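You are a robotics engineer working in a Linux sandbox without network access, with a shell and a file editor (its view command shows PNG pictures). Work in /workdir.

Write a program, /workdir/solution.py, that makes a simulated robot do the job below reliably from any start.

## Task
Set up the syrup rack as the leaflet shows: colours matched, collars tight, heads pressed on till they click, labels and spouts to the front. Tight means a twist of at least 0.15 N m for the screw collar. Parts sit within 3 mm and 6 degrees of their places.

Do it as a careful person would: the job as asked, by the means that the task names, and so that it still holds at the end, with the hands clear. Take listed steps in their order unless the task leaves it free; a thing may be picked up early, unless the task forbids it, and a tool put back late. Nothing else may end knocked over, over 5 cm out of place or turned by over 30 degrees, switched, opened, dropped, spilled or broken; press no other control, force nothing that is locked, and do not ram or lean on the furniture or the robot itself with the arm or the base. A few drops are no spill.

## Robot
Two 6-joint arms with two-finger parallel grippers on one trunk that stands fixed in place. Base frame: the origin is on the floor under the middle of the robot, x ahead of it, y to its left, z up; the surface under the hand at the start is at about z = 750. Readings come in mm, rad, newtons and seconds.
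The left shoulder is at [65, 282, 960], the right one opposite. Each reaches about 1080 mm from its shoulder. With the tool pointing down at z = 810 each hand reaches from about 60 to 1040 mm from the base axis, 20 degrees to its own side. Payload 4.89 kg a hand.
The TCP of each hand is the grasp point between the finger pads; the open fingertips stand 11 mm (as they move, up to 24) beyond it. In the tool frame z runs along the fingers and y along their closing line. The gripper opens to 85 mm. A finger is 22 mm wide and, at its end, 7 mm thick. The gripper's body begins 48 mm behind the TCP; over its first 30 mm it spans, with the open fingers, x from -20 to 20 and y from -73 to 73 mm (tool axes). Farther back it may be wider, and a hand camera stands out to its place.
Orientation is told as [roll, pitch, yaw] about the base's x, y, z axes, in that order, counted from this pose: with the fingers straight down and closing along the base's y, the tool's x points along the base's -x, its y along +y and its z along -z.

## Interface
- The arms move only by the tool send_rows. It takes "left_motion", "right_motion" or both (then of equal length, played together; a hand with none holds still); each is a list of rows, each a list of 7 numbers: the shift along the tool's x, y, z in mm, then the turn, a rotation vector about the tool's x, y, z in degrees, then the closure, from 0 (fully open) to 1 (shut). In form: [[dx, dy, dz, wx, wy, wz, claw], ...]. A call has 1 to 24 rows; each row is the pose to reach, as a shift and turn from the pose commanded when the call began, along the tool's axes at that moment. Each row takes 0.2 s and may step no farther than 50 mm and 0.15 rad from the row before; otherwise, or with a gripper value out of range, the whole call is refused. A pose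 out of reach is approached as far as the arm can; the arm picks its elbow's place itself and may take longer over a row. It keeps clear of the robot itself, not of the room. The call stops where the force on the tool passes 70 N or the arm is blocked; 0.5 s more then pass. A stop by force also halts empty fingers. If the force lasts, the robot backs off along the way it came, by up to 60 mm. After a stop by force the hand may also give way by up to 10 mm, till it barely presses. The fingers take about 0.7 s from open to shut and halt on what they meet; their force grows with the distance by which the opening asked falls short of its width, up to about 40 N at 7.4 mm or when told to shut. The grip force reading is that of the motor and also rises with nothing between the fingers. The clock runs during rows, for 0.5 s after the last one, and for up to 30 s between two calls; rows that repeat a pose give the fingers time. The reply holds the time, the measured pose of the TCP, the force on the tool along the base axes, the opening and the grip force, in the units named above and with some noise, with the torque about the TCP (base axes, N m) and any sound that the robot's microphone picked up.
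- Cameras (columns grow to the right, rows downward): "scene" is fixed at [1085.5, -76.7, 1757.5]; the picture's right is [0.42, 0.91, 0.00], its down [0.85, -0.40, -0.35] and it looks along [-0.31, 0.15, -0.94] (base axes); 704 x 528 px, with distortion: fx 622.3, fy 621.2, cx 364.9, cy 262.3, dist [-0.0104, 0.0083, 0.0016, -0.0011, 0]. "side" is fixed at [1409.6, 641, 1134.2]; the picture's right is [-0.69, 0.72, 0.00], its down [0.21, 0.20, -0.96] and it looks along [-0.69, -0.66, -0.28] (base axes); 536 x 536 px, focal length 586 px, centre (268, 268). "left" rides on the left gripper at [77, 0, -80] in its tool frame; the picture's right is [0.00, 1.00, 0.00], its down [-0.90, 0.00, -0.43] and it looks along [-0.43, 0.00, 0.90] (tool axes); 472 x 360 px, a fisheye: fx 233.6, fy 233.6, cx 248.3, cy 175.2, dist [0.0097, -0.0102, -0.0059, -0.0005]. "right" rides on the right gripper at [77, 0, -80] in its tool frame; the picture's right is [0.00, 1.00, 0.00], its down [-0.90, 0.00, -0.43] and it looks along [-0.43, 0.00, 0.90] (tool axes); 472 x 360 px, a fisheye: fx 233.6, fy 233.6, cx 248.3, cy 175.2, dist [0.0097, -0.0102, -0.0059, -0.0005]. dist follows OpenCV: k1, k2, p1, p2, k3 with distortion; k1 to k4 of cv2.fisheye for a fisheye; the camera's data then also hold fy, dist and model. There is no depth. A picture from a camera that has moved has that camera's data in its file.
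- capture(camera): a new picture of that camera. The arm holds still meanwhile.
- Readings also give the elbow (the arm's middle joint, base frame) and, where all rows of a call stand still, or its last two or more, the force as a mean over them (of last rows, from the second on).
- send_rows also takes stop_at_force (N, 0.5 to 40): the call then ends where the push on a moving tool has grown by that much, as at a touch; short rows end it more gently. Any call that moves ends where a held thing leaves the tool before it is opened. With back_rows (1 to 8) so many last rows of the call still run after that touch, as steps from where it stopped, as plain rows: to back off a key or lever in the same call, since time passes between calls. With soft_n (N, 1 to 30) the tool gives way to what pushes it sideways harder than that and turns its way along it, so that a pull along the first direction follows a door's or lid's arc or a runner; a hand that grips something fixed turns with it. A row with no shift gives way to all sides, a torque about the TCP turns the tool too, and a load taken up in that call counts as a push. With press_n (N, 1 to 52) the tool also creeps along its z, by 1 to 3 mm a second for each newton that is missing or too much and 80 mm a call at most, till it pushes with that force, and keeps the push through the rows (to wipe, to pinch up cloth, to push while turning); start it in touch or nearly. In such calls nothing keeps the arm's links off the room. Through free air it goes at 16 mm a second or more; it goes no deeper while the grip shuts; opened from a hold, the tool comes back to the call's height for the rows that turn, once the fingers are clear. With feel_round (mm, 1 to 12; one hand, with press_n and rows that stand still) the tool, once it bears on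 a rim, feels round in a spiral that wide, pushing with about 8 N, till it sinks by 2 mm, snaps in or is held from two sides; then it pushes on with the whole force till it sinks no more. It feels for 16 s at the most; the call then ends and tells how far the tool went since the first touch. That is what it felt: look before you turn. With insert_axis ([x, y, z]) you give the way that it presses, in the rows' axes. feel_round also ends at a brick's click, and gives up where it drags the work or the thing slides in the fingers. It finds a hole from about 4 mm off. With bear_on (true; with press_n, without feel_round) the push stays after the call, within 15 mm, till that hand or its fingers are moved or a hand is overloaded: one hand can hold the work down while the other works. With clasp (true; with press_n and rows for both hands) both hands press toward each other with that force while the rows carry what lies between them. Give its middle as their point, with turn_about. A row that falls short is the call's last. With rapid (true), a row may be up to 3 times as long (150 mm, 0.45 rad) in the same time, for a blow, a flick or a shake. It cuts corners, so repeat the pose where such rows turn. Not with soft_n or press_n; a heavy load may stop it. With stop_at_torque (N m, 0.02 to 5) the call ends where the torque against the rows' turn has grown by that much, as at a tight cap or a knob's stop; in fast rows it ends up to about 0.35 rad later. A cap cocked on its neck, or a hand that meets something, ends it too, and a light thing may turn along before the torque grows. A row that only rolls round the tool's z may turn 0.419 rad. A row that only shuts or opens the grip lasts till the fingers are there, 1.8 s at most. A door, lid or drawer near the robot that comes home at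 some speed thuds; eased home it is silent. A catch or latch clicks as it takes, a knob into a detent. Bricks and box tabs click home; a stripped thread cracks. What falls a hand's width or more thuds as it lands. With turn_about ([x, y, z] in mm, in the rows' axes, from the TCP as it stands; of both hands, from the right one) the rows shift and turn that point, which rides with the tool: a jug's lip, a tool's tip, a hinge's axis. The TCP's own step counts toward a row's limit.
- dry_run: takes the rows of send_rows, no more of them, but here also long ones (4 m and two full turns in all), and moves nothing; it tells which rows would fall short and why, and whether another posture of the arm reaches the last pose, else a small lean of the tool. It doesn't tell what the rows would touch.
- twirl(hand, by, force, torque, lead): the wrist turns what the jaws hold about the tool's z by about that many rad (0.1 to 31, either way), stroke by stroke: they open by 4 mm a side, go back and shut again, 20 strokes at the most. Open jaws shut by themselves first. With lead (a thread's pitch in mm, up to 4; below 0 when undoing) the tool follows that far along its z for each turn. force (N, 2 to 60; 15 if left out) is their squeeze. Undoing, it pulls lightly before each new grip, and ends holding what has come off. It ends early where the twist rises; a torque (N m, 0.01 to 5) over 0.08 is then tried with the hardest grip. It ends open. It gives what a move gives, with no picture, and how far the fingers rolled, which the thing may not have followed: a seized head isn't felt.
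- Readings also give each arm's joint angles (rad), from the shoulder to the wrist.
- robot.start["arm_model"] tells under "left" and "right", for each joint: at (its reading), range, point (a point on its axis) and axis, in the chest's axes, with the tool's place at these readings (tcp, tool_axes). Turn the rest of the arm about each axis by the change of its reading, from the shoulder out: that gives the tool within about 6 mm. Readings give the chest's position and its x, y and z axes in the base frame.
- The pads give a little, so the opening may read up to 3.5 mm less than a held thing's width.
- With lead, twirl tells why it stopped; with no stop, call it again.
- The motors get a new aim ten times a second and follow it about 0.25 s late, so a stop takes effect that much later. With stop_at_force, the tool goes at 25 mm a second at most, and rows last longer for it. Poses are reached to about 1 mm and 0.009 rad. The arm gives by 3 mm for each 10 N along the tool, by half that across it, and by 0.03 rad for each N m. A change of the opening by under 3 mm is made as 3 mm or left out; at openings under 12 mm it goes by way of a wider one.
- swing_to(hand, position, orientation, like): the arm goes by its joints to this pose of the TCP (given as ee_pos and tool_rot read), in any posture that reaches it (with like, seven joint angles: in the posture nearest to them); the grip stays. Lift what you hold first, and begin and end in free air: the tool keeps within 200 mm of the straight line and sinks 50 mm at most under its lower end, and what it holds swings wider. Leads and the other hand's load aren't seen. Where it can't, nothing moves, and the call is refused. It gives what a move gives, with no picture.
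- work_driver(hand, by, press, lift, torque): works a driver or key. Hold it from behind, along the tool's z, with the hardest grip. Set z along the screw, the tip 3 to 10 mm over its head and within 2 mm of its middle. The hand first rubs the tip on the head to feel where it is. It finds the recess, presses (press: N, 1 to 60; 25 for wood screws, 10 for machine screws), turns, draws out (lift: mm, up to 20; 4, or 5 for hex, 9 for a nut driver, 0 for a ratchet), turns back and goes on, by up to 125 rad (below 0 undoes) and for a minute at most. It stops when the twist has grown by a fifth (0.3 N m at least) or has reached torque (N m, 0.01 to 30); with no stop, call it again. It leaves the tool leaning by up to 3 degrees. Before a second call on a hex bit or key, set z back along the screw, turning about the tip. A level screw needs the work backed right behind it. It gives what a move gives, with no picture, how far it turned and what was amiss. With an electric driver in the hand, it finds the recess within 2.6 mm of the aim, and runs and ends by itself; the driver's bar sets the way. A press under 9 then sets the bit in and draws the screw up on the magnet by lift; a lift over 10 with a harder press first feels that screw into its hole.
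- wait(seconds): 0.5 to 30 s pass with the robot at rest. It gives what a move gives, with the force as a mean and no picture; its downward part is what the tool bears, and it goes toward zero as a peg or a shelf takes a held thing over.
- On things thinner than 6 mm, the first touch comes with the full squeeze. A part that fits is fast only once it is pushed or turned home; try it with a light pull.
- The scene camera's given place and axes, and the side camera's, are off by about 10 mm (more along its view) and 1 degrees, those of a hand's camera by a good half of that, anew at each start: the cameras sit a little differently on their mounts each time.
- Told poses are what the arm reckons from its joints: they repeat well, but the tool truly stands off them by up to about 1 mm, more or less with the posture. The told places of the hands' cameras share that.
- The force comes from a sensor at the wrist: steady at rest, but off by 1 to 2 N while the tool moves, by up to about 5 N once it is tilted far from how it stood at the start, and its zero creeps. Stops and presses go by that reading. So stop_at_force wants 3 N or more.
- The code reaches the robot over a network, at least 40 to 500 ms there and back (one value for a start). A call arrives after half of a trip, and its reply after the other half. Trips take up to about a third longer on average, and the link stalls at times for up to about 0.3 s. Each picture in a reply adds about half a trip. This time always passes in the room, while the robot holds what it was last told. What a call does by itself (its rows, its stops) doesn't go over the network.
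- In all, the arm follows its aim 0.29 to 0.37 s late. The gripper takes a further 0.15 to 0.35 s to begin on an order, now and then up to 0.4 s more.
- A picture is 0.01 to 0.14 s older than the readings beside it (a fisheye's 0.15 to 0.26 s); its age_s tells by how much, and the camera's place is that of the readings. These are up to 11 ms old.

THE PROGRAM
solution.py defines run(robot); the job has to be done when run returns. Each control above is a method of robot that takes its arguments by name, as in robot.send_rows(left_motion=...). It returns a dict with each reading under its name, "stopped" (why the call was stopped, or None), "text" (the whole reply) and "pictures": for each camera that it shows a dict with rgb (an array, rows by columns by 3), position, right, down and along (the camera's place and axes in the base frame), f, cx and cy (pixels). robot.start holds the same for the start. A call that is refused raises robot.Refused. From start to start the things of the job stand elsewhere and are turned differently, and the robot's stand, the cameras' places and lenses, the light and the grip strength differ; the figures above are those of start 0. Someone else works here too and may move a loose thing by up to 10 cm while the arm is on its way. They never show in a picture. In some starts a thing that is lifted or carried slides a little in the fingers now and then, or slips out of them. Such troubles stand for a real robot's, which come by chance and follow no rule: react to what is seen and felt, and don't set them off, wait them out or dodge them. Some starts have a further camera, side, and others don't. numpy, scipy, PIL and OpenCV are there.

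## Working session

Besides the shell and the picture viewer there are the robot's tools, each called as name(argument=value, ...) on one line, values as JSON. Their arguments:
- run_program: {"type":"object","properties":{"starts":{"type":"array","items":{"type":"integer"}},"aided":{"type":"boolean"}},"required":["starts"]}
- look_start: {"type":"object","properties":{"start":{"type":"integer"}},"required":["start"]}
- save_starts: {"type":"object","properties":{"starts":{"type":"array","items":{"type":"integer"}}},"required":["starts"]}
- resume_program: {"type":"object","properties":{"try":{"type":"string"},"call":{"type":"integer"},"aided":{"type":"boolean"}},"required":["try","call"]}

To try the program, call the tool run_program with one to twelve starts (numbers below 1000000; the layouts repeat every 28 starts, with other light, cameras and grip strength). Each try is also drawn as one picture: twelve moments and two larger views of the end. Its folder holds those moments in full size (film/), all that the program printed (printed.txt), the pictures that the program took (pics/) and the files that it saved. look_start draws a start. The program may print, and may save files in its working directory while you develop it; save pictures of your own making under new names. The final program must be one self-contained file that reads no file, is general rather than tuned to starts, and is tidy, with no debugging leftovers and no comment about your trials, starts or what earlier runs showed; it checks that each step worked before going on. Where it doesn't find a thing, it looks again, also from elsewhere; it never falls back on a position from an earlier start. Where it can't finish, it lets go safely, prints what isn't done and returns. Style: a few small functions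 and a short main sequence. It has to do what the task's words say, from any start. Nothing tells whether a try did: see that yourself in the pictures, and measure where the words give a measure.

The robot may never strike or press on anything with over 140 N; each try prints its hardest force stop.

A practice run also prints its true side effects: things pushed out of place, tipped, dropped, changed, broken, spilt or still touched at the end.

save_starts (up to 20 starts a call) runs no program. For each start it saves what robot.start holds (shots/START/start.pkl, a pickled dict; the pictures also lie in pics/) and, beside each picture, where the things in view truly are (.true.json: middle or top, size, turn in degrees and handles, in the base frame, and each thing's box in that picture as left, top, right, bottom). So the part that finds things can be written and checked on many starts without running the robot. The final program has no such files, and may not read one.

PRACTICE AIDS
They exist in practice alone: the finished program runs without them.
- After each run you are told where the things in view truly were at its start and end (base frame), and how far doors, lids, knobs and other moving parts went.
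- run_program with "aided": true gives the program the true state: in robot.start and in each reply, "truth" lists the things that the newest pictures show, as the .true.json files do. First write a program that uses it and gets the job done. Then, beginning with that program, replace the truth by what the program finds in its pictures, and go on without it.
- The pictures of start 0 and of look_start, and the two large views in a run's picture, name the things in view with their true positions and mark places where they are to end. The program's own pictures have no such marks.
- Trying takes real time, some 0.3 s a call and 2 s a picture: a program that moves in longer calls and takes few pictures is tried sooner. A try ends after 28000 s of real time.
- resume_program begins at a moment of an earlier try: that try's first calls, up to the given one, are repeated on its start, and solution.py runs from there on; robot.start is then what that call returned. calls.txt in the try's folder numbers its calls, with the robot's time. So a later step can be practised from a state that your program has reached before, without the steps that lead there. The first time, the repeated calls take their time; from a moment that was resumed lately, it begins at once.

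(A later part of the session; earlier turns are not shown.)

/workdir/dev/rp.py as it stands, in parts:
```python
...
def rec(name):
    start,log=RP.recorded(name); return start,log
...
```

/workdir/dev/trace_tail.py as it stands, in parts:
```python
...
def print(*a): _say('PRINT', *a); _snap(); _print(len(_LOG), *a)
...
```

```bash
cd /workdir && cat src/40_calibration.py src/45_finding.py src/50_scene.py
```

```text
# ---------------------------------------------------------------- calibration on the grain of the table top

CELL = 1.5
MAP_X, MAP_Y = np.arange(380, 1040, CELL), np.arange(-750, 750, CELL)
MAP = grid(MAP_X, MAP_Y, [TABLE]).reshape(len(MAP_X), len(MAP_Y), 3)


def grain_map(view):
    """The view's fine pattern laid out on the table's plane, and where that is bare wood seen from near by."""
    pixels = view.project(MAP)
    grain = np.log(view.sample(view.rgb[..., 1].astype(np.float32), pixels) + 10)
    grain = cv2.GaussianBlur(grain, (0, 0), 1.2) - cv2.GaussianBlur(grain, (0, 0), 5)
    grain /= np.sqrt(cv2.GaussianBlur(grain * grain, (0, 0), 5) + 1e-4)
    good = view.shows(pixels) & (view.pixel_size(MAP) < 2.65) & (view.sample(view.tint("wood"), pixels) > 0.1)
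    return grain, cv2.erode(good.astype(np.uint8), np.ones((33, 33))) > 0


def match_patch(first, second, u, v, reach, size=14):
    """How far a patch of one map lies off in the other, and the weight matrix of that; None if unsure."""
    wide = size + reach
    scores = cv2.matchTemplate(second[u - wide:u + wide + 1, v - wide:v + wide + 1],
                               first[u - size:u + size + 1, v - size:v + size + 1], cv2.TM_CCOEFF_NORMED)
    m, n = np.unravel_index(scores.argmax(), scores.shape)
    if scores[m, n] < 0.7 or min(m, n) == 0 or max(m, n) == 2 * reach:
        return None
    w = scores[m - 1:m + 2, n - 1:n + 2]
    slope, mixed = np.array([w[2, 1] - w[0, 1], w[1, 2] - w[1, 0]]) / 2, (w[0, 2] + w[2, 0] - w[2, 2] - w[0, 0]) / 4
    bend = np.array([[2 * w[1, 1] - w[2, 1] - w[0, 1], mixed], [mixed, 2 * w[1, 1] - w[1, 2] - w[1, 0]]])
    if np.linalg.eigvalsh(bend)[0] < 0.015:
        return None
    return CELL * (np.array([m, n]) - reach + np.linalg.solve(bend, slope)), np.linalg.cholesky(bend / 0.1).T


def grain_matches(views, reach):
    """Pairs of views with the rays (in their cameras' axes) that meet the same spot of wood."""
    maps, found = [grain_map(view) for view in views], []
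    spots = grid(range(40, len(MAP_X) - 40, 16), range(40, len(MAP_Y) - 40, 16)).astype(int)
    for pair in itertools.combinations(range(len(views)), 2):
        (first, good), (second, also) = maps[pair[0]], maps[pair[1]]
        for u, v in spots[(good & also)[tuple(spots.T)]]:
            match = match_patch(first, second, u, v, reach)
            if match:
                ends = MAP[u, v], MAP[u, v] + [*match[0], 0]
                found.append((pair, [(end - views[k].eye) @ views[k].pose[:3, :3] for k, end in zip(pair, ends)], match[1]))
    return [np.array(column) for column in zip(*found)]


def calibrate(views):
    """How a hand's camera sits off its told place: the error that makes its views agree on the table's grain."""
    told = np.array([view.told for view in views])
    spread = np.r_[[8] * 3, [0.012] * 3, 0.5, [0.2] * 3 * len(views)]  # the camera, the table's height, each view

    def misfit(x):
        poses = told @ nudge(x[:6])
        eyes, ways = (poses[:, :3, 3] + x[7:].reshape(-1, 3))[pairs], (poses[pairs, :3, :3] @ rays[..., None])[..., 0]
        spots = eyes + ways * ((TABLE + x[6] - eyes[..., 2]) / ways[..., 2])[..., None]
        return (weights @ (spots[:, 0] - spots[:, 1])[:, :2, None]).ravel()

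    x = np.zeros(len(spread))
    for reach, scales in ((24, (8, 4, 4, 1.5, 1.5, 1.5, 0.5, 0.5)), (8, (1.5, 1, 0.5)), (3, (0.4, 0.4, 0.4))):
        pairs, rays, weights = grain_matches(views, reach)
        for scale in scales:
            off = misfit(x)
            slopes = np.array([misfit(x + step) - off for step in np.diag(spread * 1e-3)]).T * 1e3
            trust = np.repeat((1 + (length(off.reshape(-1, 2)) / scale) ** 2) ** -2, 2) / (2 * scale) ** 2
            x -= spread * np.linalg.solve(slopes.T @ (slopes * trust[:, None]) + np.eye(len(x)),
                                          slopes.T @ (trust * off) + x / spread)
        for view in views:
            view.correct(x[:6])
    return x[:6]

# ---------------------------------------------------------------- finding things by their outlines

FREE = np.array([20, 20, 20, 0.4, 0.4, 0.4])  # how far a fit may shift (mm) and turn (rad) a thing, by base axis
STANDING = np.array([20, 20, 0.02, 1e-4, 1e-4, 0.4])


def hidden(points, view, things):
    return np.any([np.zeros(len(points), bool)] + [thing.hides(points, view.eye) for thing in things], 0)


def showing(thing, points, views):
    """The views that have any of these places in sight, and near enough to show the thing's shape."""
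    return [view for view in views
            if (view.shows(view.project(points)) & (view.pixel_size(points) < thing.shape.girth / 6)).any()]


def own_colour(thing, view, pixels, piece):
    own = view.sample(view.tint(thing.colour), pixels)
    pale = thing.shape.pale[piece]
    if pale.any():
        own[pale] = view.sample(view.tint("pale"), pixels[pale])
    return own


def evidence(thing, poses, views, others, slack=0.0, every=1):
    """For each pose: how much of the thing's outline the views show, to within the slack (mm), and how much they could."""
    total, weight = np.zeros(len(poses)), np.full(len(poses), 0.3 * thing.shape.size)
    for view in showing(thing, apply(poses[::50], thing.shape.edges[::7, 0]).reshape(-1, 3), views):
        which, piece, points, outward, spans = thing.shape.outline(poses, view.eye, every)
        if len(poses) == 1:
            clear = ~hidden(points, view, [thing.at(poses[0])] + others)
        else:
            clear = ~hidden(poses[:, :3, 3], view, others)[which]
        size = view.pixel_size(points)
        step = outward * np.maximum(slack, 1.5 * size)[:, None]
        inner, outer = view.project(points - step), view.project(points + step)
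        counts = every * spans / np.maximum(size, 1) ** 2 * (clear & view.shows(inner) & view.shows(outer))
        middle, along = (inner + outer) / 2, (inner - outer)[:, ::-1] * [0.5, -0.5]
        own, across = own_colour(thing, view, inner, piece), view.change(inner, outer, str(thing) == "cream head")
        plain = across / (1 + across + 2 * view.change(middle + along, middle - along))
        blind = own * (1 - plain) * view.sample(view.burnt, inner) * view.sample(view.burnt, outer)
        total += np.bincount(which, counts * own * plain, len(poses))
        weight += np.bincount(which, counts * (1 - 0.7 * blind), len(poses))
    return total, weight


def rate(things, views, others):
    """From 0 to 1: how well the views show these things where they are taken to be."""
    total, weight = np.sum([evidence(thing, thing.pose[None], views, [*others, *[o for o in things if o is not thing]])
                            for thing in things], (0, 2))
    return total / weight


def find_edges(thing, view, others, reach):
    """For the pieces of the outline: place, outward way, how far out (mm) the picture has an edge, and weight."""
    _, piece, points, outward, spans = thing.shape.outline(thing.pose[None], view.eye)
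    pixels, size = view.project(points), view.pixel_size(points)
    keep = view.shows(pixels) & ~hidden(points, view, others)
    piece, points, outward, spans, pixels, size = (a[keep] for a in (piece, points, outward, spans, pixels, size))
    reach = np.hypot(reach / size, 1.0)[:, None]
    steps = np.arange(-(np.ceil(4 * reach.max(initial=1)) + 5), np.ceil(4 * reach.max(initial=1)) + 6) / 2
    lines = pixels[:, None] + steps[:, None] * (view.project(points + outward * size[:, None]) - pixels)[:, None]
    colours, own = view.sample(view.smooth, lines), own_colour(thing, view, lines, piece)
    change = colours[:, 5:-3] - colours[:, 3:-5]
    sharp = length(change - 0.5 * change.mean(-1, keepdims=True))
    contrast = sharp / (20 + colours[:, 4:-4].mean(-1))
    peaks = (sharp >= np.roll(sharp, 1, 1)) & (sharp > np.roll(sharp, -1, 1))
    peaks[:, [0, -1]] = False
    merit = peaks * contrast / (contrast + 0.08) * (0.15 + own[:, :-8]) * (1 - 0.4 * own[:, 8:])
    best, rows = np.clip((merit * np.exp(-(steps[4:-4] / reach) ** 2 / 2)).argmax(1), 1, len(steps) - 10), np.arange(len(points))
    before, at, after = (sharp[rows, best + k] for k in (-1, 0, 1))
    offsets = steps[4:-4][best] + np.clip((after - before) / (4 * np.maximum(2 * at - before - after, 1e-6)), -0.25, 0.25)
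    return points, outward, offsets * size, size, merit[rows, best] * spans / size


def fit(thing, pose, views, others, freedom, reach=4.0, axes=np.eye(3), riders=()):
    """The pose near the given one at which the outline, with that of its riders, lies best on the pictures' edges."""
    views = showing(thing, apply(pose, thing.shape.edges[::7, 0]), views)
    moved, centre, both, motion = np.zeros(6), shift(*pose[:3, 3]), np.kron(np.eye(2), axes), np.eye(4)
    for share in (1, 1, 0.7, 0.5, 0.3, 0.2, 0.1, 0.1) if views else ():
        group = [member.at(motion @ member.pose) for member in (thing.at(pose), *riders)]
        points, outward, offsets, size, weights = map(np.concatenate, zip(*[
            find_edges(member, view, group + others, reach * share) for view in views for member in group]))
        slopes = np.c_[outward, np.cross(points - group[0].place, outward)] @ both * freedom
        doubt, step = np.hypot(0.6 * size, reach * share / 2), np.zeros(6)
        for _ in range(4):
            trust = 0.2 * weights / (doubt ** 2 + (offsets - slopes @ step) ** 2)
            step = np.linalg.solve(slopes.T @ (slopes * trust[:, None]) + np.eye(6),
                                   slopes.T @ (trust * offsets) - moved / freedom)
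        moved += step * freedom
        motion = centre @ nudge(both @ moved) @ inv(centre)
    return motion @ pose


def stands_out(thing, points, views, others):
    """In what share of the views that see them these points have the thing's colour, and other colours around."""
    total, count = np.zeros(len(points)), np.full(len(points), 0.3)
    ring = np.array([turn(Z, angle)[:2, 0] for angle in circle(60)])
    for view in views:
        pixels = view.project(points)
        seen = np.flatnonzero(view.shows(pixels))
        seen = seen[~hidden(points[seen], view, others)]
        around = pixels[seen, None] + ring * (thing.shape.girth / view.pixel_size(points[seen]))[:, None, None]
        change = view.change(pixels[seen, None], around, str(thing) == "cream head")
        total[seen] += view.sample(view.tint(thing.colour), pixels[seen]) * (change / (3 + change)).mean(1)
        count[seen] += 1
    return total / count


def in_pocket(pose, rack):
    return rack.kind == "rack" and length(apply(rack.pose, grid(list(POCKETS.values()), [0], [IN_POCKET])) - pose[:3, 3]).min() < 6


def has_room(thing, pose, others):
    others = [other for other in others if not in_pocket(pose, other)]
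    points = apply(pose, thing.shape.edges[:, 0])
    inside = np.any([points[:, 2] < TABLE - 6] + [other.gap(points) < -1 for other in others], 0)
    return (inside.mean() < 0.1 and all(length(pose[:3, 3] - place) > 10 for place in thing.missed_at)
            and all(other.gap(pose[None, :3, 3])[0] > 0.3 * thing.shape.girth for other in others))


def spread_out(poses, scores, apart, count):
    """Indices of the best poses, no two of them alike."""
    chosen = []
    for k in np.argsort(-scores)[:600]:
        if len(chosen) < count and all(length(poses[k, :3, 3] - poses[j, :3, 3]) > apart
                                       or length(poses[k, :3, 2] - poses[j, :3, 2]) > 0.6 for j in chosen):
            chosen.append(k)
    return chosen


def search(thing, rests, spots, views, others, step, freedom):
    """The best pose and its rating, out of each way of resting at each spot (x, y, height of the support)."""
    cores = apply(rests, thing.shape.cores).reshape(-1, 3)
    rests = np.repeat(rests, len(thing.shape.cores), 0)
    heights, level = np.unique(np.round(cores[:, 2] / step) * step, return_inverse=True)
    shares = np.array([stands_out(thing, spots + height * Z, views, others) for height in heights])[level]
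    rest, spot = np.unravel_index(np.argsort(-shares, axis=None)[:8000], shares.shape)
    keep = shares[rest, spot] >= 0.4 * shares.max()
    poses = rests[rest[keep]]
    poses[:, :3, 3] += spots[spot[keep]] - cores[rest[keep]] * (X + Y)
    scores = np.concatenate([np.divide(*evidence(thing, some, views, others, 0.7 * step, 3))
                             for some in np.array_split(poses, len(poses) // 2000 + 1)])
    fits = [fit(thing, poses[k], views, others, freedom, step) for k in spread_out(poses, scores, 1.5 * step, 5)]
    ratings = [rate([thing.at(pose)], views, others) * has_room(thing, pose, others) for pose in fits]
    return fits[np.argmax(ratings)], max(ratings)


def resting(shape, turns):
    """Those turns, each lifted so that the shape just touches the level zero."""
    return np.array([shift(z=-apply(pose, shape.edges[:, 0])[:, 2].min()) @ pose for pose in turns])


def label_sign(view, pose, others):
    """How surely (1) or surely not (-1) the front face of a flask at this pose bears two lines of print on paper."""
    points = apply(pose, grid(np.arange(-10, 11, 4), [-25.2], np.arange(-4, 5, 2), [17, 9, 2, -4, -12]) @ np.eye(3)[[0, 1, 2, 2]])
    pixels = view.project(points).reshape(6, 5, 5, 2)
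    above, first, between, second, below = view.sample(view.hues, pixels)[..., 2].mean(0).T
    lines = np.min([above - first, 2 * (between - first), below - second], 0).max()
    paper = view.sample(view.tint("pale"), pixels).mean((0, 1)).min()
    return np.clip(min(lines / 0.018, paper / 0.3) - 1, -1, 1) * face_on(view, pose, points, others)


def plates_sign(view, pose, others):
    """How surely (1) or surely not (-1) the front of a rack at this pose bears the coloured name plates."""
    points = [apply(pose, grid(POCKETS[colour] + np.arange(-20, 21, 10), [-43], [-5, 5])) for colour in ("orange", "green")]
    orange, green = (view.sample(view.hues, view.project(some))[:, 0].mean() for some in points)
    return np.clip((orange - green) / 0.2 - 1, -1, 1) * face_on(view, pose, np.concatenate(points), others)


def face_on(view, pose, points, others):
    """From 0 to 1: how well the view shows these points of a front face."""
    if not view.shows(view.project(points)).all() or hidden(points, view, others).mean() > 0.15:
        return 0.0
    facing = -dot(unit(view.eye - points.mean(0)), pose[:3, 1])
    return np.clip((facing - 0.15) / view.pixel_size(points).mean() * 7 - 0.3, 0, 1)

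# ---------------------------------------------------------------- what stands where

REGION = (420, 1020), (-640, 640)
STAND_HOLES = grid([-85], [-72, 0, 72], [4])  # in the board's frame: where the tips of the pumps hang
HINT, SEEN, CLEAR, PLAIN = 0.2, 0.33, 0.47, 0.6  # rising ratings: worth a look, seen, clearly the thing, no better pose
MAT = 6  # the height of the draining boards
GROUND = grid(*[np.arange(*span, 5) for span in REGION], [TABLE]).reshape(np.ptp(REGION[0]) // 5, -1, 3)


def turns(headings, tilts=(0,), rolls=(0,)):
    return [turn(Z, a) @ turn(Y, b) @ turn(Z, c) for a, b, c in itertools.product(headings, tilts, rolls)]


STANDS = {"leaflet": turns(range(-30, 31, 6)), "board": turns(range(-30, 31, 6)), "rack": turns(range(0, 180, 8)),
          "flask": turns(range(0, 90, 15)), "pump": turns([0]), "collar": turns([0]), "head": turns(circle(15))}
FALLEN = {"flask": turns(circle(15), (90, 72), (0, 45)) + turns(circle(20), (15, 35, 55), (0, 45)),
          "pump": turns(circle(4), [85]), "collar": turns([0]) + turns(circle(15), [90]),
          "head": turns(circle(15), (0, 180)) + turns(circle(15), [84], (13, 167)) + turns(circle(15), [31], [90])}
SMALL = ("pump", "collar", "head")
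STEPS = {"leaflet": 20, "board": 14, "rack": 10, "flask": 10, "pump": 3, "collar": 4, "head": 3.5}


def upright(thing):
    return tilt_of(thing.pose) < 3


class Scene:
    def __init__(self):
        self.leaflet, self.board, self.rack = Thing("leaflet", "pale"), Thing("board", "pale"), Thing("rack", "dark")
        self.flasks, self.pumps, self.heads = ({colour: Thing(kind, colour) for colour in COLOURS[::-1]}
                                               for kind in ("flask", "pump", "head"))
        self.collars = {colour: Thing("collar", "dark") for colour in COLOURS[::-1]}
        self.things = [self.leaflet, self.board, self.rack]
        for group in (self.flasks, self.pumps, self.collars, self.heads):
            self.things += group.values()
        self.room = None

    def besides(self, *these):
        return [thing for thing in self.things if thing.pose is not None and thing not in these]

    def stack(self, colour):
        """What has been put together in that colour's pocket, from the flask up."""
        return [group[colour] for group in (self.flasks, self.pumps, self.collars, self.heads) if group[colour].home]

    def riders(self):
        return [part for colour in COLOURS for part in self.stack(colour)]

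    def searches(self, thing, anywhere):
        """Where and how the thing may rest, the likelier ways first: turns, spots and the freedom of a fit."""
        step, stands = STEPS[thing.kind], STANDS[thing.kind]
        table = grid(*[np.arange(*span, step) for span in REGION], [TABLE])
        if thing.kind not in SMALL:
            yield stands, table, FREE if thing.kind == "flask" else STANDING
        elif self.board.pose is not None:
            spots = STAND_HOLES if thing.kind == "pump" else grid(np.arange(-60, 126, step), np.arange(-115, 116, step), [0])
            yield stands, apply(self.board.pose, spots), STANDING
        if thing.kind == "flask" or (thing.kind in SMALL and anywhere):
            yield FALLEN[thing.kind], table + MAT / 2 * Z * (thing.kind in SMALL), FREE

    def locate(self, thing, views, anywhere=False, near=None, avoid=()):
        """The pose at which the views show the thing best, and how well."""
        carried = self.riders() if thing is self.rack else []
        others, best, rating = self.besides(thing, *carried), None, 0
        if thing.pose is not None and not avoid:
            best = fit(thing, thing.pose, views, others + carried, STANDING if upright(thing) and not thing.fell else FREE)
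            rating = rate([thing.at(best)], views, others + carried)
        for ways, spots, freedom in self.searches(thing, anywhere):
            for place in avoid:
                spots = spots[length((spots - place)[:, :2]) > 30]
            if near is not None:
                spots = spots[length((spots - near)[:, :2]) < 35 + thing.shape.girth]
            if len(spots) and (rating < PLAIN or thing.fell):
                pose, merit = search(thing, resting(thing.shape, ways), spots, views, others, STEPS[thing.kind], freedom)
                merit *= 0.65 if thing.kind in SMALL and anywhere and self.other_thing_at(pose[:3, 3]) else 1
                best, rating = (pose, merit) if merit > rating + 0.02 else (best, rating)
        return best, rating

    def adopt(self, thing, pose, views):
        """Takes the thing to be there from now on; what stands nearly upright on the table is set quite so."""
        carried = self.riders() if thing is self.rack else []
        stand = resting(thing.shape, turns([heading_of(pose)]))[0]
        support = min((TABLE, TABLE + MAT), key=lambda height: abs(pose[2, 3] - stand[2, 3] - height))
        if tilt_of(pose) < {"rack": 2, "flask": 4, "collar": 10, "head": 10}.get(thing.kind, -1) and pose[2, 3] - stand[2, 3] < TABLE + 14:
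            pose = fit(thing, shift(*pose[:2, 3], support) @ stand, views, self.besides(thing), STANDING)
        if carried and dot(pose[:3, 0], thing.pose[:3, 0]) < 0:
            pose = pose @ turn(Z, 180)
        for part in carried:
            part.pose = pose @ inv(thing.pose) @ part.pose
        thing.vouched = thing.pose is not None and length(pose[:3, 3] - thing.place) < 4
        thing.pose, thing.sure, thing.fell = pose, True, False
        thing.faces_known = bool(carried) or thing.kind not in ("flask", "rack")

    def find(self, thing, views):
        pose, rating = self.locate(thing, views)
        if rating > SEEN:
            self.adopt(thing, pose, views)
        return rating

    def find_front(self, thing, views):
        """Turns the pose of a flask or the rack so that its front is the side with the label or the name plates."""
        sign, poses = (label_sign, turns(circle(90))) if thing.kind == "flask" else (plates_sign, turns(circle(180)))
        votes = [sum(sign(view, thing.pose @ pose, self.besides(thing)) for view in views) for pose in poses]
        thing.pose = thing.pose @ poses[np.argmax(votes)]
        thing.faces_known = max(votes) - sorted(votes)[-2] > 0.6 and max(votes) > -0.3

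    def map_room(self, views):
        """For each spot of the table, how far it is to anything but bare wood and the things that are known."""
        spots = GROUND.reshape(-1, 3)
        wood, count = np.zeros(len(spots)), np.zeros(len(spots))
        for view in views:
            pixels = view.project(spots)
            seen = view.shows(pixels) & (view.pixel_size(spots) < 3) & ~hidden(spots + 2 * Z, view, self.besides())
            wood, count = wood + seen * view.sample(view.tint("wood"), pixels), count + seen
        under = np.any([thing.gap(spots + 10 * Z) < 8 for thing in (self.rack, *self.flasks.values())
                        if thing.pose is not None and thing.place[2] < TABLE + 60], 0)
        bare = ((wood > 0.3 * count) | under).reshape(GROUND.shape[:2]).astype(np.uint8)
        bare = cv2.morphologyEx(bare, cv2.MORPH_CLOSE, np.ones((3, 3)))
        self.room = 5 * cv2.distanceTransform(np.pad(bare, 1), cv2.DIST_L2, 5)[1:-1, 1:-1]

    def other_thing_at(self, place):
        """Whether something that has no part in the job stood at this place from the start."""
        return self.room_at(place) == 0 and (self.board.pose is None or self.board.gap(place[None])[0] > 25)

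    def room_at(self, points):
        cells = np.clip(np.round((points - GROUND[0, 0])[..., :2] / 5).astype(int), 0, np.array(self.room.shape) - 1)
        return self.room[cells[..., 0], cells[..., 1]]
```

```bash
cd /workdir && cat src/60_hand.py src/70_looking.py; cat dev/tr.sh; grep -E '!!|PRINT' runs/018_start128/trace.txt | cut -c1-200 | head -40
```

```text
# ---------------------------------------------------------------- moving a hand

OPEN = 85.0
OVERHEAD = TABLE + 185  # a hand and its load stay above this while they travel
SLOPES = np.array([Z] + [Z + slope * turn(Z, angle)[:3, 0] for slope in (0.3, 0.7) for angle in circle(45)])


class Trouble(Exception):
    """A step did not go as planned; it may go better after another look."""


def between(start, end, step):
    """Poses along the straight way, no more than step mm and a small turn apart."""
    way = np.r_[end[:3, 3] - start[:3, 3], six_of(end @ inv(start))[3:]]
    count = int(max(length(way[:3]) / step, length(way[3:]) / (0.003 * step))) + 1
    poses = [nudge(way * k / count) @ shift(*-start[:3, 3]) @ start for k in range(1, count + 1)]
    return [shift(*start[:3, 3]) @ pose for pose in poses]


class Hand:
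    def __init__(self, robot, side, scene):
        self.robot, self.side, self.scene, self.reply = robot, side, scene, robot.start
        self.opening = self.parting = OPEN  # the opening asked for now, and the one that frees the load
        self.camera_error = np.zeros(6)
        self.load = self.hold = self.manner = None  # the thing in the fingers, its pose in the tool's frame, how it is held
        self.origin = self.goal = None  # where that was taken from, and where it is to go
        self.other = None

    @property
    def pose(self):
        return tool_pose(self.side, self.reply)

    @property
    def width(self):
        return self.reply[self.side + "_gripper_width"]

    @property
    def push(self):
        return self.reply[self.side + "_wrist_force"][2]

    def send(self, poses, **options):
        """Goes through these poses and comes to rest; tells whether something stopped it."""
        poses, start = [*poses, *[poses[-1]] * 3], self.pose
        for first in range(0, len(poses), 20):
            rows = [[*six_of(inv(start) @ pose) * np.repeat([1, 180 / np.pi], 3), 1 - self.opening / OPEN]
                    for pose in poses[first:first + 20]]
            self.reply = self.robot.send_rows(**{self.side + "_motion": np.array(rows).tolist()}, **options)
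            start = poses[min(first + 20, len(poses)) - 1]
            self.mind_load()
            if self.reply["stopped"]:
                return True
            if "out of reach" in self.reply["text"]:
                raise Trouble(f"the {self.side} hand fell short of its aim")
        return False

    def mind_load(self):
        if self.load:
            self.load.pose = self.pose @ self.hold
            self.load.fast |= self.load.kind == "head" and "snap" in (self.reply.get("heard") or "")
            if self.width < 3 or "left the tool" in (self.reply["stopped"] or ""):
                lost, self.load, self.opening = self.load, None, self.parting
                over_goal = length((lost.place - self.goal[:3, 3])[:2]) < 15
                lost.pose = self.goal if over_goal else shift(z=TABLE) @ resting(lost.shape, [lost.pose])[0]
                lost.sure, lost.fell = lost.fast, not lost.fast
                raise Trouble(f"the {lost} slipped out of the fingers")

    def glide(self, pose, step=25):
        if self.send(between(self.pose, pose, step)):
            raise Trouble(f"the {self.side} hand was stopped on its way")

    def settle_at(self, pose):
        self.glide(pose, 15)
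        if length(self.pose[:3, 3] - pose[:3, 3]) > 0.3:
            self.glide(pose)

    def feel(self, pose, force, step=1.5):
        """Goes there slowly, unless it touches something; tells whether it did."""
        return self.send(between(self.pose, pose, max(step, length(pose[:3, 3] - self.pose[:3, 3]) / 16)), stop_at_force=force)

    def spread(self, opening):
        self.opening = opening
        self.send([self.pose])

    def let_go(self):
        self.load = None
        self.spread(self.parting)

    def look(self):
        picture = self.robot.capture(camera=self.side)["pictures"][self.side]
        return View(picture, robot_balls(self.reply), self.camera_error)

    def gap(self, points):
        """The distance from each point to this arm."""
        middles, radii = body_balls(self.side, backward(self.side, self.pose), self.width)
        return (cdist(points.reshape(-1, 3), middles) - radii).min(1).reshape(points.shape[:-1])

    def clearance(self, joints, opening, things, floor=TABLE, empty=False):
        """For each posture, the least gap between the arm with its load and these things or the floor."""
        extra = CAMERA_BALLS
        if self.load and not empty:
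            extra = np.r_[extra, np.c_[apply(self.hold, self.load.shape.balls[:, :3]), self.load.shape.balls[:, 3]]]
        middles, radii = body_balls(self.side, joints, opening, extra)
        return (np.min([middles[..., 2] - floor] + [thing.gap(middles) for thing in things], 0) - radii).min(-1)

    def ascent(self, pose, opening, things):
        """Postures that lead up from there on the clearest slope, and the index from which they are overhead."""
        ways = np.tile(pose, (len(SLOPES), 32, 1, 1))
        ways[..., :3, 3] += SLOPES[:, None] * np.arange(0, 480, 15)[:, None]
        best, least = None, np.inf
        for slope, joints in zip(SLOPES, backward(self.side, ways)):
            sound = np.r_[True, (joint_room(joints[1:]) > -0.05) & (np.abs(np.diff(joints, axis=0)).max(1) < 0.5), False]
            joints = joints[:sound.argmin()]
            overhead = self.clearance(joints, opening, [], OVERHEAD) > 0
            if overhead.any():
                first = overhead.argmax()
                gaps = self.clearance(joints[:first + 1], opening, things)
                cost = np.mean(np.maximum(15 - gaps, 0) ** 2) + 4 * length(slope) + max(first + 8 - len(joints), 0)
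                if cost < least:
                    best, least = (joints, first), cost
        if best is None:
            raise Trouble(f"the {self.side} hand has no way up")
        return best

    def route(self, pose):
        """Postures that lead there over the things on the table."""
        if joint_room(backward(self.side, pose)) < -0.05:
            raise Trouble(f"the {self.side} hand can't reach where it has to go")
        things, opening = [self.other, *self.scene.besides(self.load)], self.width if self.load else self.opening
        (up, first), (down, last) = (self.ascent(end, opening, things) for end in (self.pose, pose))
        for more in range(0, 16, 3):
            up_part, down_part = up[:first + more + 1], down[:last + more + 1]
            across = np.linspace(up_part[-1], down_part[-1], 2 + int(np.abs(up_part[-1] - down_part[-1]).max() / 0.02))
            gaps = self.clearance(across, opening, things, OVERHEAD - 50)
            if gaps.min() > min(25, gaps[0] - 2, gaps[-1] - 2):
                return np.concatenate([up_part, across, down_part[::-1]])
        raise Trouble(f"the {self.side} hand has no clear way")

    def travel(self, pose):
        way = self.route(pose)
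        poses = forward(self.side, way)[0]
        turned = Rotation.from_matrix(np.swapaxes(poses[:-1, :3, :3], 1, 2) @ poses[1:, :3, :3]).magnitude()
        rows = np.r_[0, np.cumsum(np.maximum(length(np.diff(poses[:, :3, 3], axis=0)) / 38, turned / 0.12) + 1e-9)]
        paces = np.minimum(1, 0.35 * np.arange(1, int(rows[-1]) + 5))
        paces = np.cumsum(np.minimum(paces, paces[::-1]))
        postures = np.array([np.interp(paces * rows[-1] / paces[-1], rows, joint) for joint in way.T]).T
        if self.send(list(forward(self.side, postures)[0])):
            raise Trouble(f"the {self.side} hand was stopped on its way")

# ---------------------------------------------------------------- looking

# For the right hand, mirrored for the left: the spot in view, and the heading, lean and length of the line of sight.
SURVEY = [((700, -300), 0, 25, 440), ((740, -280), 80, 30, 470), ((720, -260), 150, 10, 430),
          ((660, -260), 0, 0, 430), ((720, -300), -80, 30, 470), ((760, -20), 20, 18, 425)]
PARKED = np.array([420, -520, 1130])


def viewpoint(target, heading, lean, distance):
    """The pose of the tool whose camera has the target a little above the middle of its picture."""
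    return shift(*target) @ turn(Z, heading) @ turn(Y, -lean) @ shift(z=distance) @ turn(Y, 15) @ DOWN @ shift(-77, 0, 80)


def survey(hand):
    views, mirror = [], SIDES[hand.side]
    for spot, heading, lean, distance in SURVEY:
        hand.travel(viewpoint(np.r_[spot, TABLE] * mirror, heading * mirror[1], lean, distance))
        views.append(hand.look())
    return views


def look_around(hand, target, count, distance):
    """Pictures of the target from sides as different as the arm can reach."""
    poses = np.array([viewpoint(target, *way, distance) for way in grid(circle(20), (15, 25, 38))])
    joints, things = backward(hand.side, poses), hand.scene.besides(hand.load)
    usable = joint_room(joints) > 0.05
    usable[usable] = hand.clearance(joints[usable], OPEN, things, TABLE + 110) > 25
    poses = poses[usable]
    eyes = apply(poses, np.array([[77, 0, -80]]))[:, 0]
    chosen, views = [int(length(eyes - hand.pose[:3, 3]).argmin())] if len(poses) else [], []
    while 0 < len(chosen) < count:
        chosen.append(int(length(eyes[:, None] - eyes[chosen]).min(1).argmax()))
    for k in sorted(set(chosen), key=lambda k: joints[usable][k, 5]):
        hand.travel(poses[k])
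        views.append(hand.look())
    return views


def park(hand):
    pose = shift(*PARKED * SIDES[hand.side]) @ DOWN
    if length(hand.pose[:3, 3] - pose[:3, 3]) > 20:
        hand.travel(pose)


def alone(hand):
    """Gets the other hand out of this one's way."""
    park(hand.other)
    return hand


class Cell:
    """The robot's two hands and what they know of the table."""

    def __init__(self, robot):
        self.scene = Scene()
        self.hands = right, left = [Hand(robot, side, self.scene) for side in SIDES]
        right.other, left.other = left, right

    def holder(self, thing):
        return next((hand for hand in self.hands if hand.load is thing), None)

    def free_hands(self, place):
        return sorted((hand for hand in self.hands if not hand.load),
                      key=lambda hand: length(ARM_BASE * SIDES[hand.side] - place))

    def look_at(self, place, count, distance):
        return look_around(alone(self.free_hands(place)[0]), place, count, distance)

    def get_to_know(self):
        scene, views = self.scene, []
        for hand in self.hands:
            hand.glide(shift(z=60) @ hand.pose)
        for hand in self.hands:
            own = survey(alone(hand))
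            hand.camera_error = calibrate(own)
            views += own
        for thing in (scene.leaflet, scene.board, scene.rack, *scene.flasks.values()):
            scene.find(thing, views)
        if scene.board.sure:
            views += self.look_at(scene.board.place + 45 * scene.board.pose[:3, 0], 3, 290)
        for thing in scene.things:
            if thing.kind in SMALL:
                scene.find(thing, views)
        for thing in scene.things:
            if thing.sure and not thing.faces_known:
                scene.find_front(thing, views)
        scene.map_room(views)

    def hints(self, thing, views, tried):
        """Places worth a close look: where the thing was last, then what resembles it in ever more pictures."""
        if thing.pose is not None:
            yield thing.place
        hands = self.free_hands(Z if thing.pose is None else thing.place)
        for hand in [None] * bool(views) + hands:
            views += survey(alone(hand)) if hand else []
            for _ in range(3 if hand is hands[-1] else 1):
                pose, rating = self.scene.locate(thing, views, True, avoid=tried)
                if rating < (HINT if hand is hands[-1] else SEEN):
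                    break
                yield pose[:3, 3]

    def look_for(self, thing):
        scene, views, tried, finds = self.scene, [], [], []
        for place in self.hints(thing, views, tried):
            close = self.look_at(place, 4, 240 + 1.4 * thing.shape.girth)
            views += close
            if thing.kind in SMALL:
                scene.find(scene.board, views)
            finds.append((*scene.locate(thing, close, True, place, tried), close))
            tried.append(place)
            if finds[-1][1] > CLEAR:
                break
        pose, rating, close = max(finds, key=lambda find: find[1], default=(None, 0, None))
        if rating < SEEN:
            raise Trouble(f"the {thing} is nowhere to be seen")
        scene.adopt(thing, pose, close)
        if not thing.faces_known:
            scene.find_front(thing, views)

    def know(self, thing):
        """Makes sure that the thing's pose is known, and which side is its front."""
        if self.holder(thing):
            return
        if not thing.sure:
            self.look_for(thing)
        if not thing.faces_known and upright(thing):
            self.scene.find_front(thing, self.look_at(thing.place, 4, 260))


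def refit(view, things, others, reach):
    """The motion that lays these things, as one, on the picture's edges, and how well it shows them then."""
    first, *riders = things
    freedom = STANDING.copy() if upright(first) else FREE / 10
    freedom[5] *= 1e-3 if first.kind in ("pump", "collar") else 1
    motion = fit(first, first.pose, [view], others, freedom, reach, riders=riders) @ inv(first.pose)
    return motion, rate([thing.at(motion @ thing.pose) for thing in things], [view], others)


def confirm(scene, view, things):
    """Refits things that sit together to a new picture; it is trouble if that doesn't show them there."""
    tight, loose = (refit(view, things, scene.besides(*things), reach) for reach in (1.5, 5))
    motion, rating = loose if loose[1] > tight[1] + 0.06 else tight
    doubted = scene.rack if things[0].home else things[0]
    if rating < (0.42 if things[0] is scene.rack else 0.27) * (0.5 if doubted.vouched else 1):
        doubted.sure = False
        raise Trouble(f"the {things[0]} is not where it was")
    for thing in things if upright(things[0]) else ():
        thing.pose = motion @ thing.pose
    return rating


def sight_head(view, head, others=()):
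    """Measures where a head is and how it is turned, at the height that it is taken to have; gives its rating."""
    poses = head.pose @ np.array(turns(range(-24, 25, 4)))
    poses = poses[np.argmax(np.divide(*evidence(head, poses, [view], list(others), 1.2)))], head.pose
    fits = [head.at(fit(head, pose, [view], list(others), STANDING / 4, 3)) for pose in poses]
    ratings = [rate([each], [view], others) for each in fits]
    head.pose = fits[int(ratings[0] < ratings[1] + 0.04)].pose
    return max(ratings)
#!/bin/bash
# tr.sh RUN FROM TO
awk -v a=$2 -v b=$3 '$1>=a && $1<=b' /workdir/runs/$1/trace.txt | sed -e "s/{'stopped': .stopped in row/STOP/; s/FORCE line, as far along as the tool got.}//; s/(right hand)://; s/(left hand)://; s/send_rows //; s/  */ /g; s/true h/h/; s/{'stop_at_force': \([0-9]*\)}/saf\1/" | cut -c1-${4:-230}
241   !! MOVED screw collar2 [734. -30. 896.] -> [734. -29. 892.] yaw -127.0 42.0 tilt 0 0 in tool [-1.7 -0.1 17.7] [ 1.7 -0.1 17.5]
330 PRINT the fingers did not get the cream head
347 PRINT the fingers did not get the cream head
364 PRINT the fingers did not get the cream head
382 PRINT the fingers did not get the cream head
399 PRINT the fingers did not get the cream head
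416 PRINT the fingers did not get the cream head
433 PRINT the fingers did not get the cream head
450 PRINT the fingers did not get the cream head
467 PRINT the fingers did not get the cream head
484 PRINT the fingers did not get the cream head
497   !! MOVED orange pump head [763. 187. 866.] -> [782. 139. 766.] yaw 89.0 -56.0 tilt 22 161 in tool [ 9.9  6.6 22.1] [-28.2  39.6 122.7]
498 PRINT the orange head slipped out of the fingers
517    !! MOVED orange pump head [782. 139. 766.] -> [791. 126. 766.] yaw -56.0 -83.0 tilt 161 131 in tool [-5.1 12.4 32.6] [-19.9  16.4  37.3]
518    !! MOVED orange pump head [791. 126. 766.] -> [793. 133. 764.] yaw -83.0 -90.0 tilt 131 160 in tool [-19.9  16.4  37.3] [-13.6  20.6  37.8]
519 PRINT the fingers did not get the orange head
544    !! MOVED green pump head [749. 265. 888.] -> [657. 299. 768.] yaw 88.0 71.0 tilt 21 180 in tool [11.1  6.5 22. ] [-29.5 -23.7 168.5]
545 PRINT the green head slipped out of the fingers
560     !! MOVED orange pump head [809. 512. 762.] -> [812. 511. 759.] yaw 83.0 132.0 tilt 81 76 in tool [ 5.5 13.8 28. ] [ 2.5 16.8 29. ]
561 PRINT the orange head has to be taken anew
588 PRINT the orange head has to be taken anew
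654 PRINT no hand has a free grip on the green head
665 PRINT no hand has a free grip on the green head
677 PRINT no hand has a free grip on the green head
688 PRINT no hand has a free grip on the green head
699 PRINT no hand has a free grip on the green head
710 PRINT no hand has a free grip on the green head
722 PRINT no hand has a free grip on the green head
733 PRINT no hand has a free grip on the green head
744 PRINT no hand has a free grip on the green head
756 PRINT no hand has a free grip on the green head
756 PRINT Not done: the cream set, from its head on.
756 PRINT Not done: the green set, from its head on.
```

```bash
cd /workdir && dev/tr.sh 018_start128 318 348 260; cat dev/trace_tail.py; cat dev/stage_tail.py
```

```text
319 * twirl {'hand': 'left', 'by': 18, 'force': 20, 'torque': 0.28, 'lead': 3} [677.7, -73.2, 910.2] F [0.7, -1.0, 0.9] T [0.14, 0.11, 0.01] w 50.7 {'stopped': 'the twist at the wrist rose to the torque asked for', 'fingers rolled': 8.779, 'strokes': 5}
322 confirm [green flask+2] -> 0.44 (679.0 -74.0 891.5 h-135.2 t0.0) err[ 2. -0. -0.5] h112.0 t0
322 fit_collar green
322 fit_collar -> True
322 fit_head cream
322 put_on_head cream head cream
322 plan cream head -> left (0.0 -0.0 22.0 h-62.0 t180.0) (791.5 15.6 938.5 h-141.6 t0.0) (715.7 350.3 768.5 h47.2 t0.0) err[-1. 0.8 0.5] h46.0 t0
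326 confirm [cream head+0] -> 0.75 (718.6 349.4 768.5 h46.1 t0.0) err[ 1.7 -0.3 0.5] h46.0 t0
330 fetch cream head -> (718.6 349.4 768.5 h46.1 t0.0) UNSURE err[ 1.7 -0.3 0.5] h46.0 t0
330 take cream head -> (718.6 349.4 768.5 h46.1 t0.0) UNSURE err[ 1.7 -0.3 0.5] h46.0 t0
330 PRINT the fingers did not get the cream head
330 fit_head cream
341 locate board -> (734.5 260.8 756.0 h-0.4 t0.0) 0.76 (731.5 261.5 756.0 h-0.1 t0.0) 
341 adopt board (734.5 260.8 756.0 h-0.4 t0.0) -> (734.5 260.8 756.0 h-0.4 t0.0) 
341 find board -> 0.76 (734.5 260.8 756.0 h-0.4 t0.0) 
341 locate cream head True -> (719.0 350.0 768.5 h46.4 t0.0) 0.66 (718.6 349.4 768.5 h46.1 t0.0) UNSURE err[ 1.7 -0.3 0.5] h46.0 t0
341 adopt cream head (719.0 350.0 768.5 h46.4 t0.0) -> (719.0 350.0 768.5 h46.4 t0.0) err[2.1 0.3 0.5] h46.0 t0
341 put_on_head cream head cream
341 plan cream head -> left (0.0 -0.0 22.0 h-62.0 t180.0) (791.5 15.6 938.5 h-141.6 t0.0) (719.0 350.0 768.5 h46.4 t0.0) err[2.1 0.3 0.5] h46.0 t0
343 confirm [cream head+0] -> 0.75 (718.5 349.5 768.5 h46.4 t0.0) err[ 1.6 -0.1 0.5] h46.0 t0
347 fetch cream head -> (718.5 349.5 768.5 h46.4 t0.0) UNSURE err[ 1.6 -0.1 0.5] h46.0 t0
347 take cream head -> (718.5 349.5 768.5 h46.4 t0.0) UNSURE err[ 1.6 -0.1 0.5] h46.0 t0
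347 PRINT the fingers did not get the cream head
347 fit_head cream


# ================= development only: record and trace
import pickle as _pk, time as _time, traceback as _tb, functools as _ft, os as _os
_LOG, _TR, _ST = [], [], {'depth': 0, 'truth': []}
np.set_printoptions(precision=2, suppress=True, linewidth=200)
def _say(*a): _TR.append('%3d ' % len(_LOG) + ' ' * _ST['depth'] + ' '.join(str(x) for x in a))
def _p(P): return 'None' if P is None else '(%.1f %.1f %.1f h%.1f t%.1f)' % (*P[:3, 3], heading_of(P), tilt_of(P))
_NAMES = {'cream': 'vanilla', 'orange': 'caramel', 'green': 'mint'}
def _true(th):
    n = {'flask': _NAMES.get(th.colour, '') + ' flask', 'pump': th.colour + ' pump', 'head': th.colour + ' pump head', 'collar': 'screw collar', 'rack': 'syrup rack'}.get(th.kind)
    c = [t for t in _ST['truth'] if t['name'] == n]
    if not c or th.pose is None: return ''
    mine = apply(th.pose, np.array([{'pump': (0, 0, -48), 'head': (0, -14, 0)}.get(th.kind, (0, 0, 0))], float))[0]
    t = min(c, key=lambda t: length(mine - t['centre']))
    return 'err%s true h%s t%s' % ((mine - t['centre']).round(1), t.get('yaw'), t.get('tilt'))
def _s(x):
    if isinstance(x, Thing): return str(x)
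    if isinstance(x, Hand): return x.side
    if isinstance(x, np.ndarray) and x.shape == (4, 4): return _p(x)
    if isinstance(x, (float, np.floating)): return '%.2f' % x
    if isinstance(x, (str, int, bool, np.bool_)): return str(x)
    if isinstance(x, list) and x and isinstance(x[0], Thing): return '[%s+%d]' % (x[0], len(x) - 1)
    if isinstance(x, tuple): return ' '.join(_s(y) for y in x)
    return ''
_SNAPS = []
def _snap():
    c = _ST.get('cell')
    if c: _SNAPS.append((len(_LOG), [{k: v for k, v in vars(t).items() if k != 'shape'} for t in c.scene.things], c.scene.room,
        [dict(reply={k: v for k, v in h.reply.items() if k != 'pictures'}, opening=h.opening, camera_error=h.camera_error, hold=h.hold, origin=h.origin, goal=h.goal, parting=h.parting, manner=None, load=c.scene.things.index(h.load) if h.load else None) for h in c.hands]))
_ci = Cell.__init__
def _init(c, r): _ci(c, r); _ST['cell'] = c
Cell.__init__ = _init
def _wrap(f, quiet=False):
    @_ft.wraps(f)
    def g(*a, **k):
        if not quiet: _say(f.__name__, _s(a)); _ST['depth'] += 1; _snap()
        t0 = _time.process_time(); r = None
        try:
            r = f(*a, **k); return r
        finally:
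            if not quiet: _ST['depth'] -= 1
            ths = [x for x in a if isinstance(x, Thing)] or [x[-1 if x[0].kind == 'flask' else 0] for x in a if isinstance(x, list) and x and isinstance(x[0], Thing)] or [x.load for x in a if isinstance(x, Hand) and x.load]
            h = [x for x in a if isinstance(x, Hand)]
            if quiet or _s(r): _say(f.__name__, _s(a) if quiet else '', '->', _s(r), *([_p(ths[0].pose), '' if ths[0].sure else 'UNSURE', '' if ths[0].faces_known else 'FACES?', _true(ths[0])] if ths and quiet else []),
                               *(['hold', six_of(h[0].hold @ DOWN) * [1, 1, 1, 57.3, 57.3, 57.3]] if 'hold' in f.__name__ and h and h[0].hold is not None else []))
    return g
for _n in _LOUD.split():
    if _n in globals(): globals()[_n] = _wrap(globals()[_n])
for _n in _QUIET.split():
    if '.' in _n:
        _c, _m = _n.split('.')
        if hasattr(globals()[_c], _m): setattr(globals()[_c], _m, _wrap(getattr(globals()[_c], _m), True))
    elif _n in globals(): globals()[_n] = _wrap(globals()[_n], True)
_print = print
def print(*a): _say('PRINT', *a); _snap(); _print(len(_LOG), *a)
_WAS = {}
def _watch(r):
    if not r.get('truth') or 'left_ee_pos' not in r: return
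    tools = [inv(tool_pose(sd, r)) for sd in SIDES]
    collars = [k for k in _WAS if k.startswith('screw collar')]
    for t in r['truth']:
        c = np.array(t['centre']); rel = [apply(P, c[None])[0] for P in tools]; key = t['name']
        if key == 'screw collar':
            cost = lambda k: min(length(_WAS[k][0] - c), *[length(a - b) + 1 for a, b in zip(_WAS[k][1], rel)])
            if len([k for k in _WAS if k.startswith(key)]) < 3 and (not collars or min(map(cost, collars)) > 10): key += str(len([k for k in _WAS if k.startswith(key)]))
            elif collars: key = min(collars, key=cost); collars.remove(key)
        if key in _WAS:
            c0, rel0, t0 = _WAS[key]
            if length(c - c0) > 2.5 and min(length(a - b) for a, b in zip(rel, rel0)) > 3.1:
                j = int(np.argmin([length(x) for x in rel0]))
                _say('!! MOVED', key, c0, '->', c, 'yaw', t0.get('yaw'), t.get('yaw'), 'tilt', t0.get('tilt'), t.get('tilt'), *(['in tool', rel0[j].round(1), rel[j].round(1)] if length(rel0[j]) < 110 else []))
        _WAS[key] = c, rel, t
class _Rec:
    def __init__(s, r):
        s._r, s.Refused = r, r.Refused; s.start = {k: v for k, v in r.start.items() if k != 'truth'}
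        _ST['start'] = {k: v for k, v in s.start.items() if k != 'pictures'}
    def __getattr__(s, n):
        def f(**k):
            r = getattr(s._r, n)(**k); e = {a: b for a, b in r.items() if a != 'pictures'}
            if r.get('pictures'): e['pictures'] = {c: {**p, 'rgb': cv2.imencode('.png', p['rgb'])[1]} for c, p in r['pictures'].items()}
            _LOG.append((n, k, e))
            _watch(r)
            if n == 'capture': _ST['truth'] = r.get('truth') or []
            extra = {a: b for a, b in r.items() if b is not None and not a.startswith(('left_', 'right_', 'chest', 'truth', 'pictures', 'text', 'time_s', 'left joints', 'right joints'))}
            opt = {a: b for a, b in k.items() if 'motion' not in a and a != 'camera'}
            if n != 'capture' and (extra or (opt and list(opt) != ['stop_at_force'])) and not (str(r.get('stopped')).count('changed by as much') and 'heard' not in extra):
                sd = k.get('hand') or ('left' if 'left_motion' in k else 'right')
                _say('*', n, opt, r[sd + '_ee_pos'], 'F', r[sd + '_wrist_force'], 'T', r[sd + '_wrist_torque'], 'w', r[sd + '_gripper_width'], str({a: b for a, b in extra.items() if not a.startswith('stopped in')}).replace("the force on the tool changed by as much as was asked; the commanded pose now lies on the row's", 'FORCE')[:260])
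            return {a: b for a, b in r.items() if a != 'truth'}
        return f
_run = run
def run(robot):
    t0 = _time.time()
    try: _run(_Rec(robot))
    except Exception: _say(_tb.format_exc()); _print(_tb.format_exc()[-600:])
    finally:
        import resource
        _say('real %.0f s, cpu %.0f s, %d MB' % (_time.time() - t0, _time.process_time(), resource.getrusage(0).ru_maxrss / 1000))
        open('trace.txt', 'w').write('\n'.join(_TR) + '\n')
        if type(robot).__name__ != 'Replay': _pk.dump((_ST['start'], _LOG), open('rec.pkl', 'wb')); _pk.dump(_SNAPS, open('snaps.pkl', 'wb'))

# ================= development only: staged drops
_DONE = set(); _fetch = fetch
def fetch(cell, thing, goals, costs, manners):
    hand = _fetch(cell, thing, goals, costs, manners)
    R = _ST.setdefault('rng', np.random.default_rng(int(abs(cell.scene.rack.place.sum()) * 1000)))
    if hand and thing.kind in _STAGE and id(thing) not in _DONE:
        _DONE.add(id(thing))
        if R.uniform() < _STAGE[thing.kind]:
            _say('STAGED drop of', thing)
            up = 30 if thing.kind == 'pump' else R.uniform(30, 90)
            hand.glide(shift(z=up) @ hand.pose)
            a = R.uniform(0, 6.3)
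            hand.glide(shift(40 * (thing.kind == 'pump') + 10) @ hand.pose @ turn(np.array([np.cos(a), np.sin(a), 0]), R.uniform(10, 25)))
            load, hand.load = hand.load, None
            hand.spread(hand.parting + 10); hand.spread(0); hand.load = load; hand.mind_load()
    return hand
```

```bash
cd /workdir && cat dev/rp.py; python3 - <<'E'
exec(open('/workdir/dev/rp.py').read())
st, L = rec('018_start128')
for i in range(324, 331):
    n,k,e = L[i]
    print(i+1, n, {a:b for a,b in k.items() if 'motion' not in a}, e.get('left_ee_pos'), e.get('left_wrist_force'), e.get('left_gripper_width'), e.get('stopped'))
E
```

```text
# helpers for looking into a recorded try
exec(open('/workdir/dev/env.py').read())
import replay as RP
def rec(name):
    start,log=RP.recorded(name); return start,log
def view_at(log,k,err=np.zeros(6)):
    """k = call number (1-based) of a capture"""
    n,a,r=log[k-1]; assert n=='capture',n
    j=k-2
    while 'left_ee_pos' not in log[j][2]: j-=1
    p=r['pictures'][a['camera']]; p={**p,'rgb':cv2.imdecode(p['rgb'],1)}
    v=View(p,robot_balls(log[j][2]),err); v.read=log[j][2]; v.camera=a['camera']; v.truth=r.get('truth'); v.tool=tool_pose(a['camera'],v.read); return v
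def cal(name,log):
    f=f'/workdir/cache/cal_{name}.pkl'
    if not os.path.exists(f):
        E={}
        for s in SIDES:
            ks=[k+1 for k,e in enumerate(log) if e[0]=='capture' and e[1]['camera']==s][:6]
            E[s]=calibrate([view_at(log,k) for k in ks])
        pickle.dump(E,open(f,'wb'))
    return pickle.load(open(f,'rb'))
def cview(name,k):
    s,log=rec(name); E=cal(name,log); return view_at(log,k,E[log[k-1][1]['camera']])
def cell_at(name,k):
    """the program's state at the last snapshot up to call k"""
    sn=[x for x in pickle.load(open(f'/workdir/runs/{name}/snaps.pkl','rb')) if x[0]<=k][-1]
    c=Cell(types.SimpleNamespace(start={})); c.scene.room=sn[2]
    for t,d in zip(c.scene.things,sn[1]): vars(t).update(d)
    for h,d in zip(c.hands,sn[3]): vars(h).update(d); h.load=None if d['load'] is None else c.scene.things[d['load']]
    return c
325 send_rows {} [715.5, 350.8, 865.4] [0.2, -1.0, 0.9] 46.0 None
326 capture {'camera': 'left'} None None None None
327 send_rows {} [718.1, 349.1, 850.7] [0.4, -0.9, 1.2] 46.0 None
328 send_rows {'stop_at_force': 6} [719.1, 349.5, 794.4] [0.1, -1.1, 0.9] 46.0 stopped in row 15 (left hand): the force on the tool changed by as much as was asked; the commanded pose now lies on the row's line, as far along as the tool got
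329 send_rows {} [719.2, 349.5, 794.9] [-0.1, -1.2, 1.4] 46.0 None
330 send_rows {} [718.9, 349.5, 869.9] [0.1, -0.6, 0.2] 46.0 None
331 send_rows {} [716.7, 348.6, 959.8] [0.6, -0.8, 1.2] 46.0 None
```

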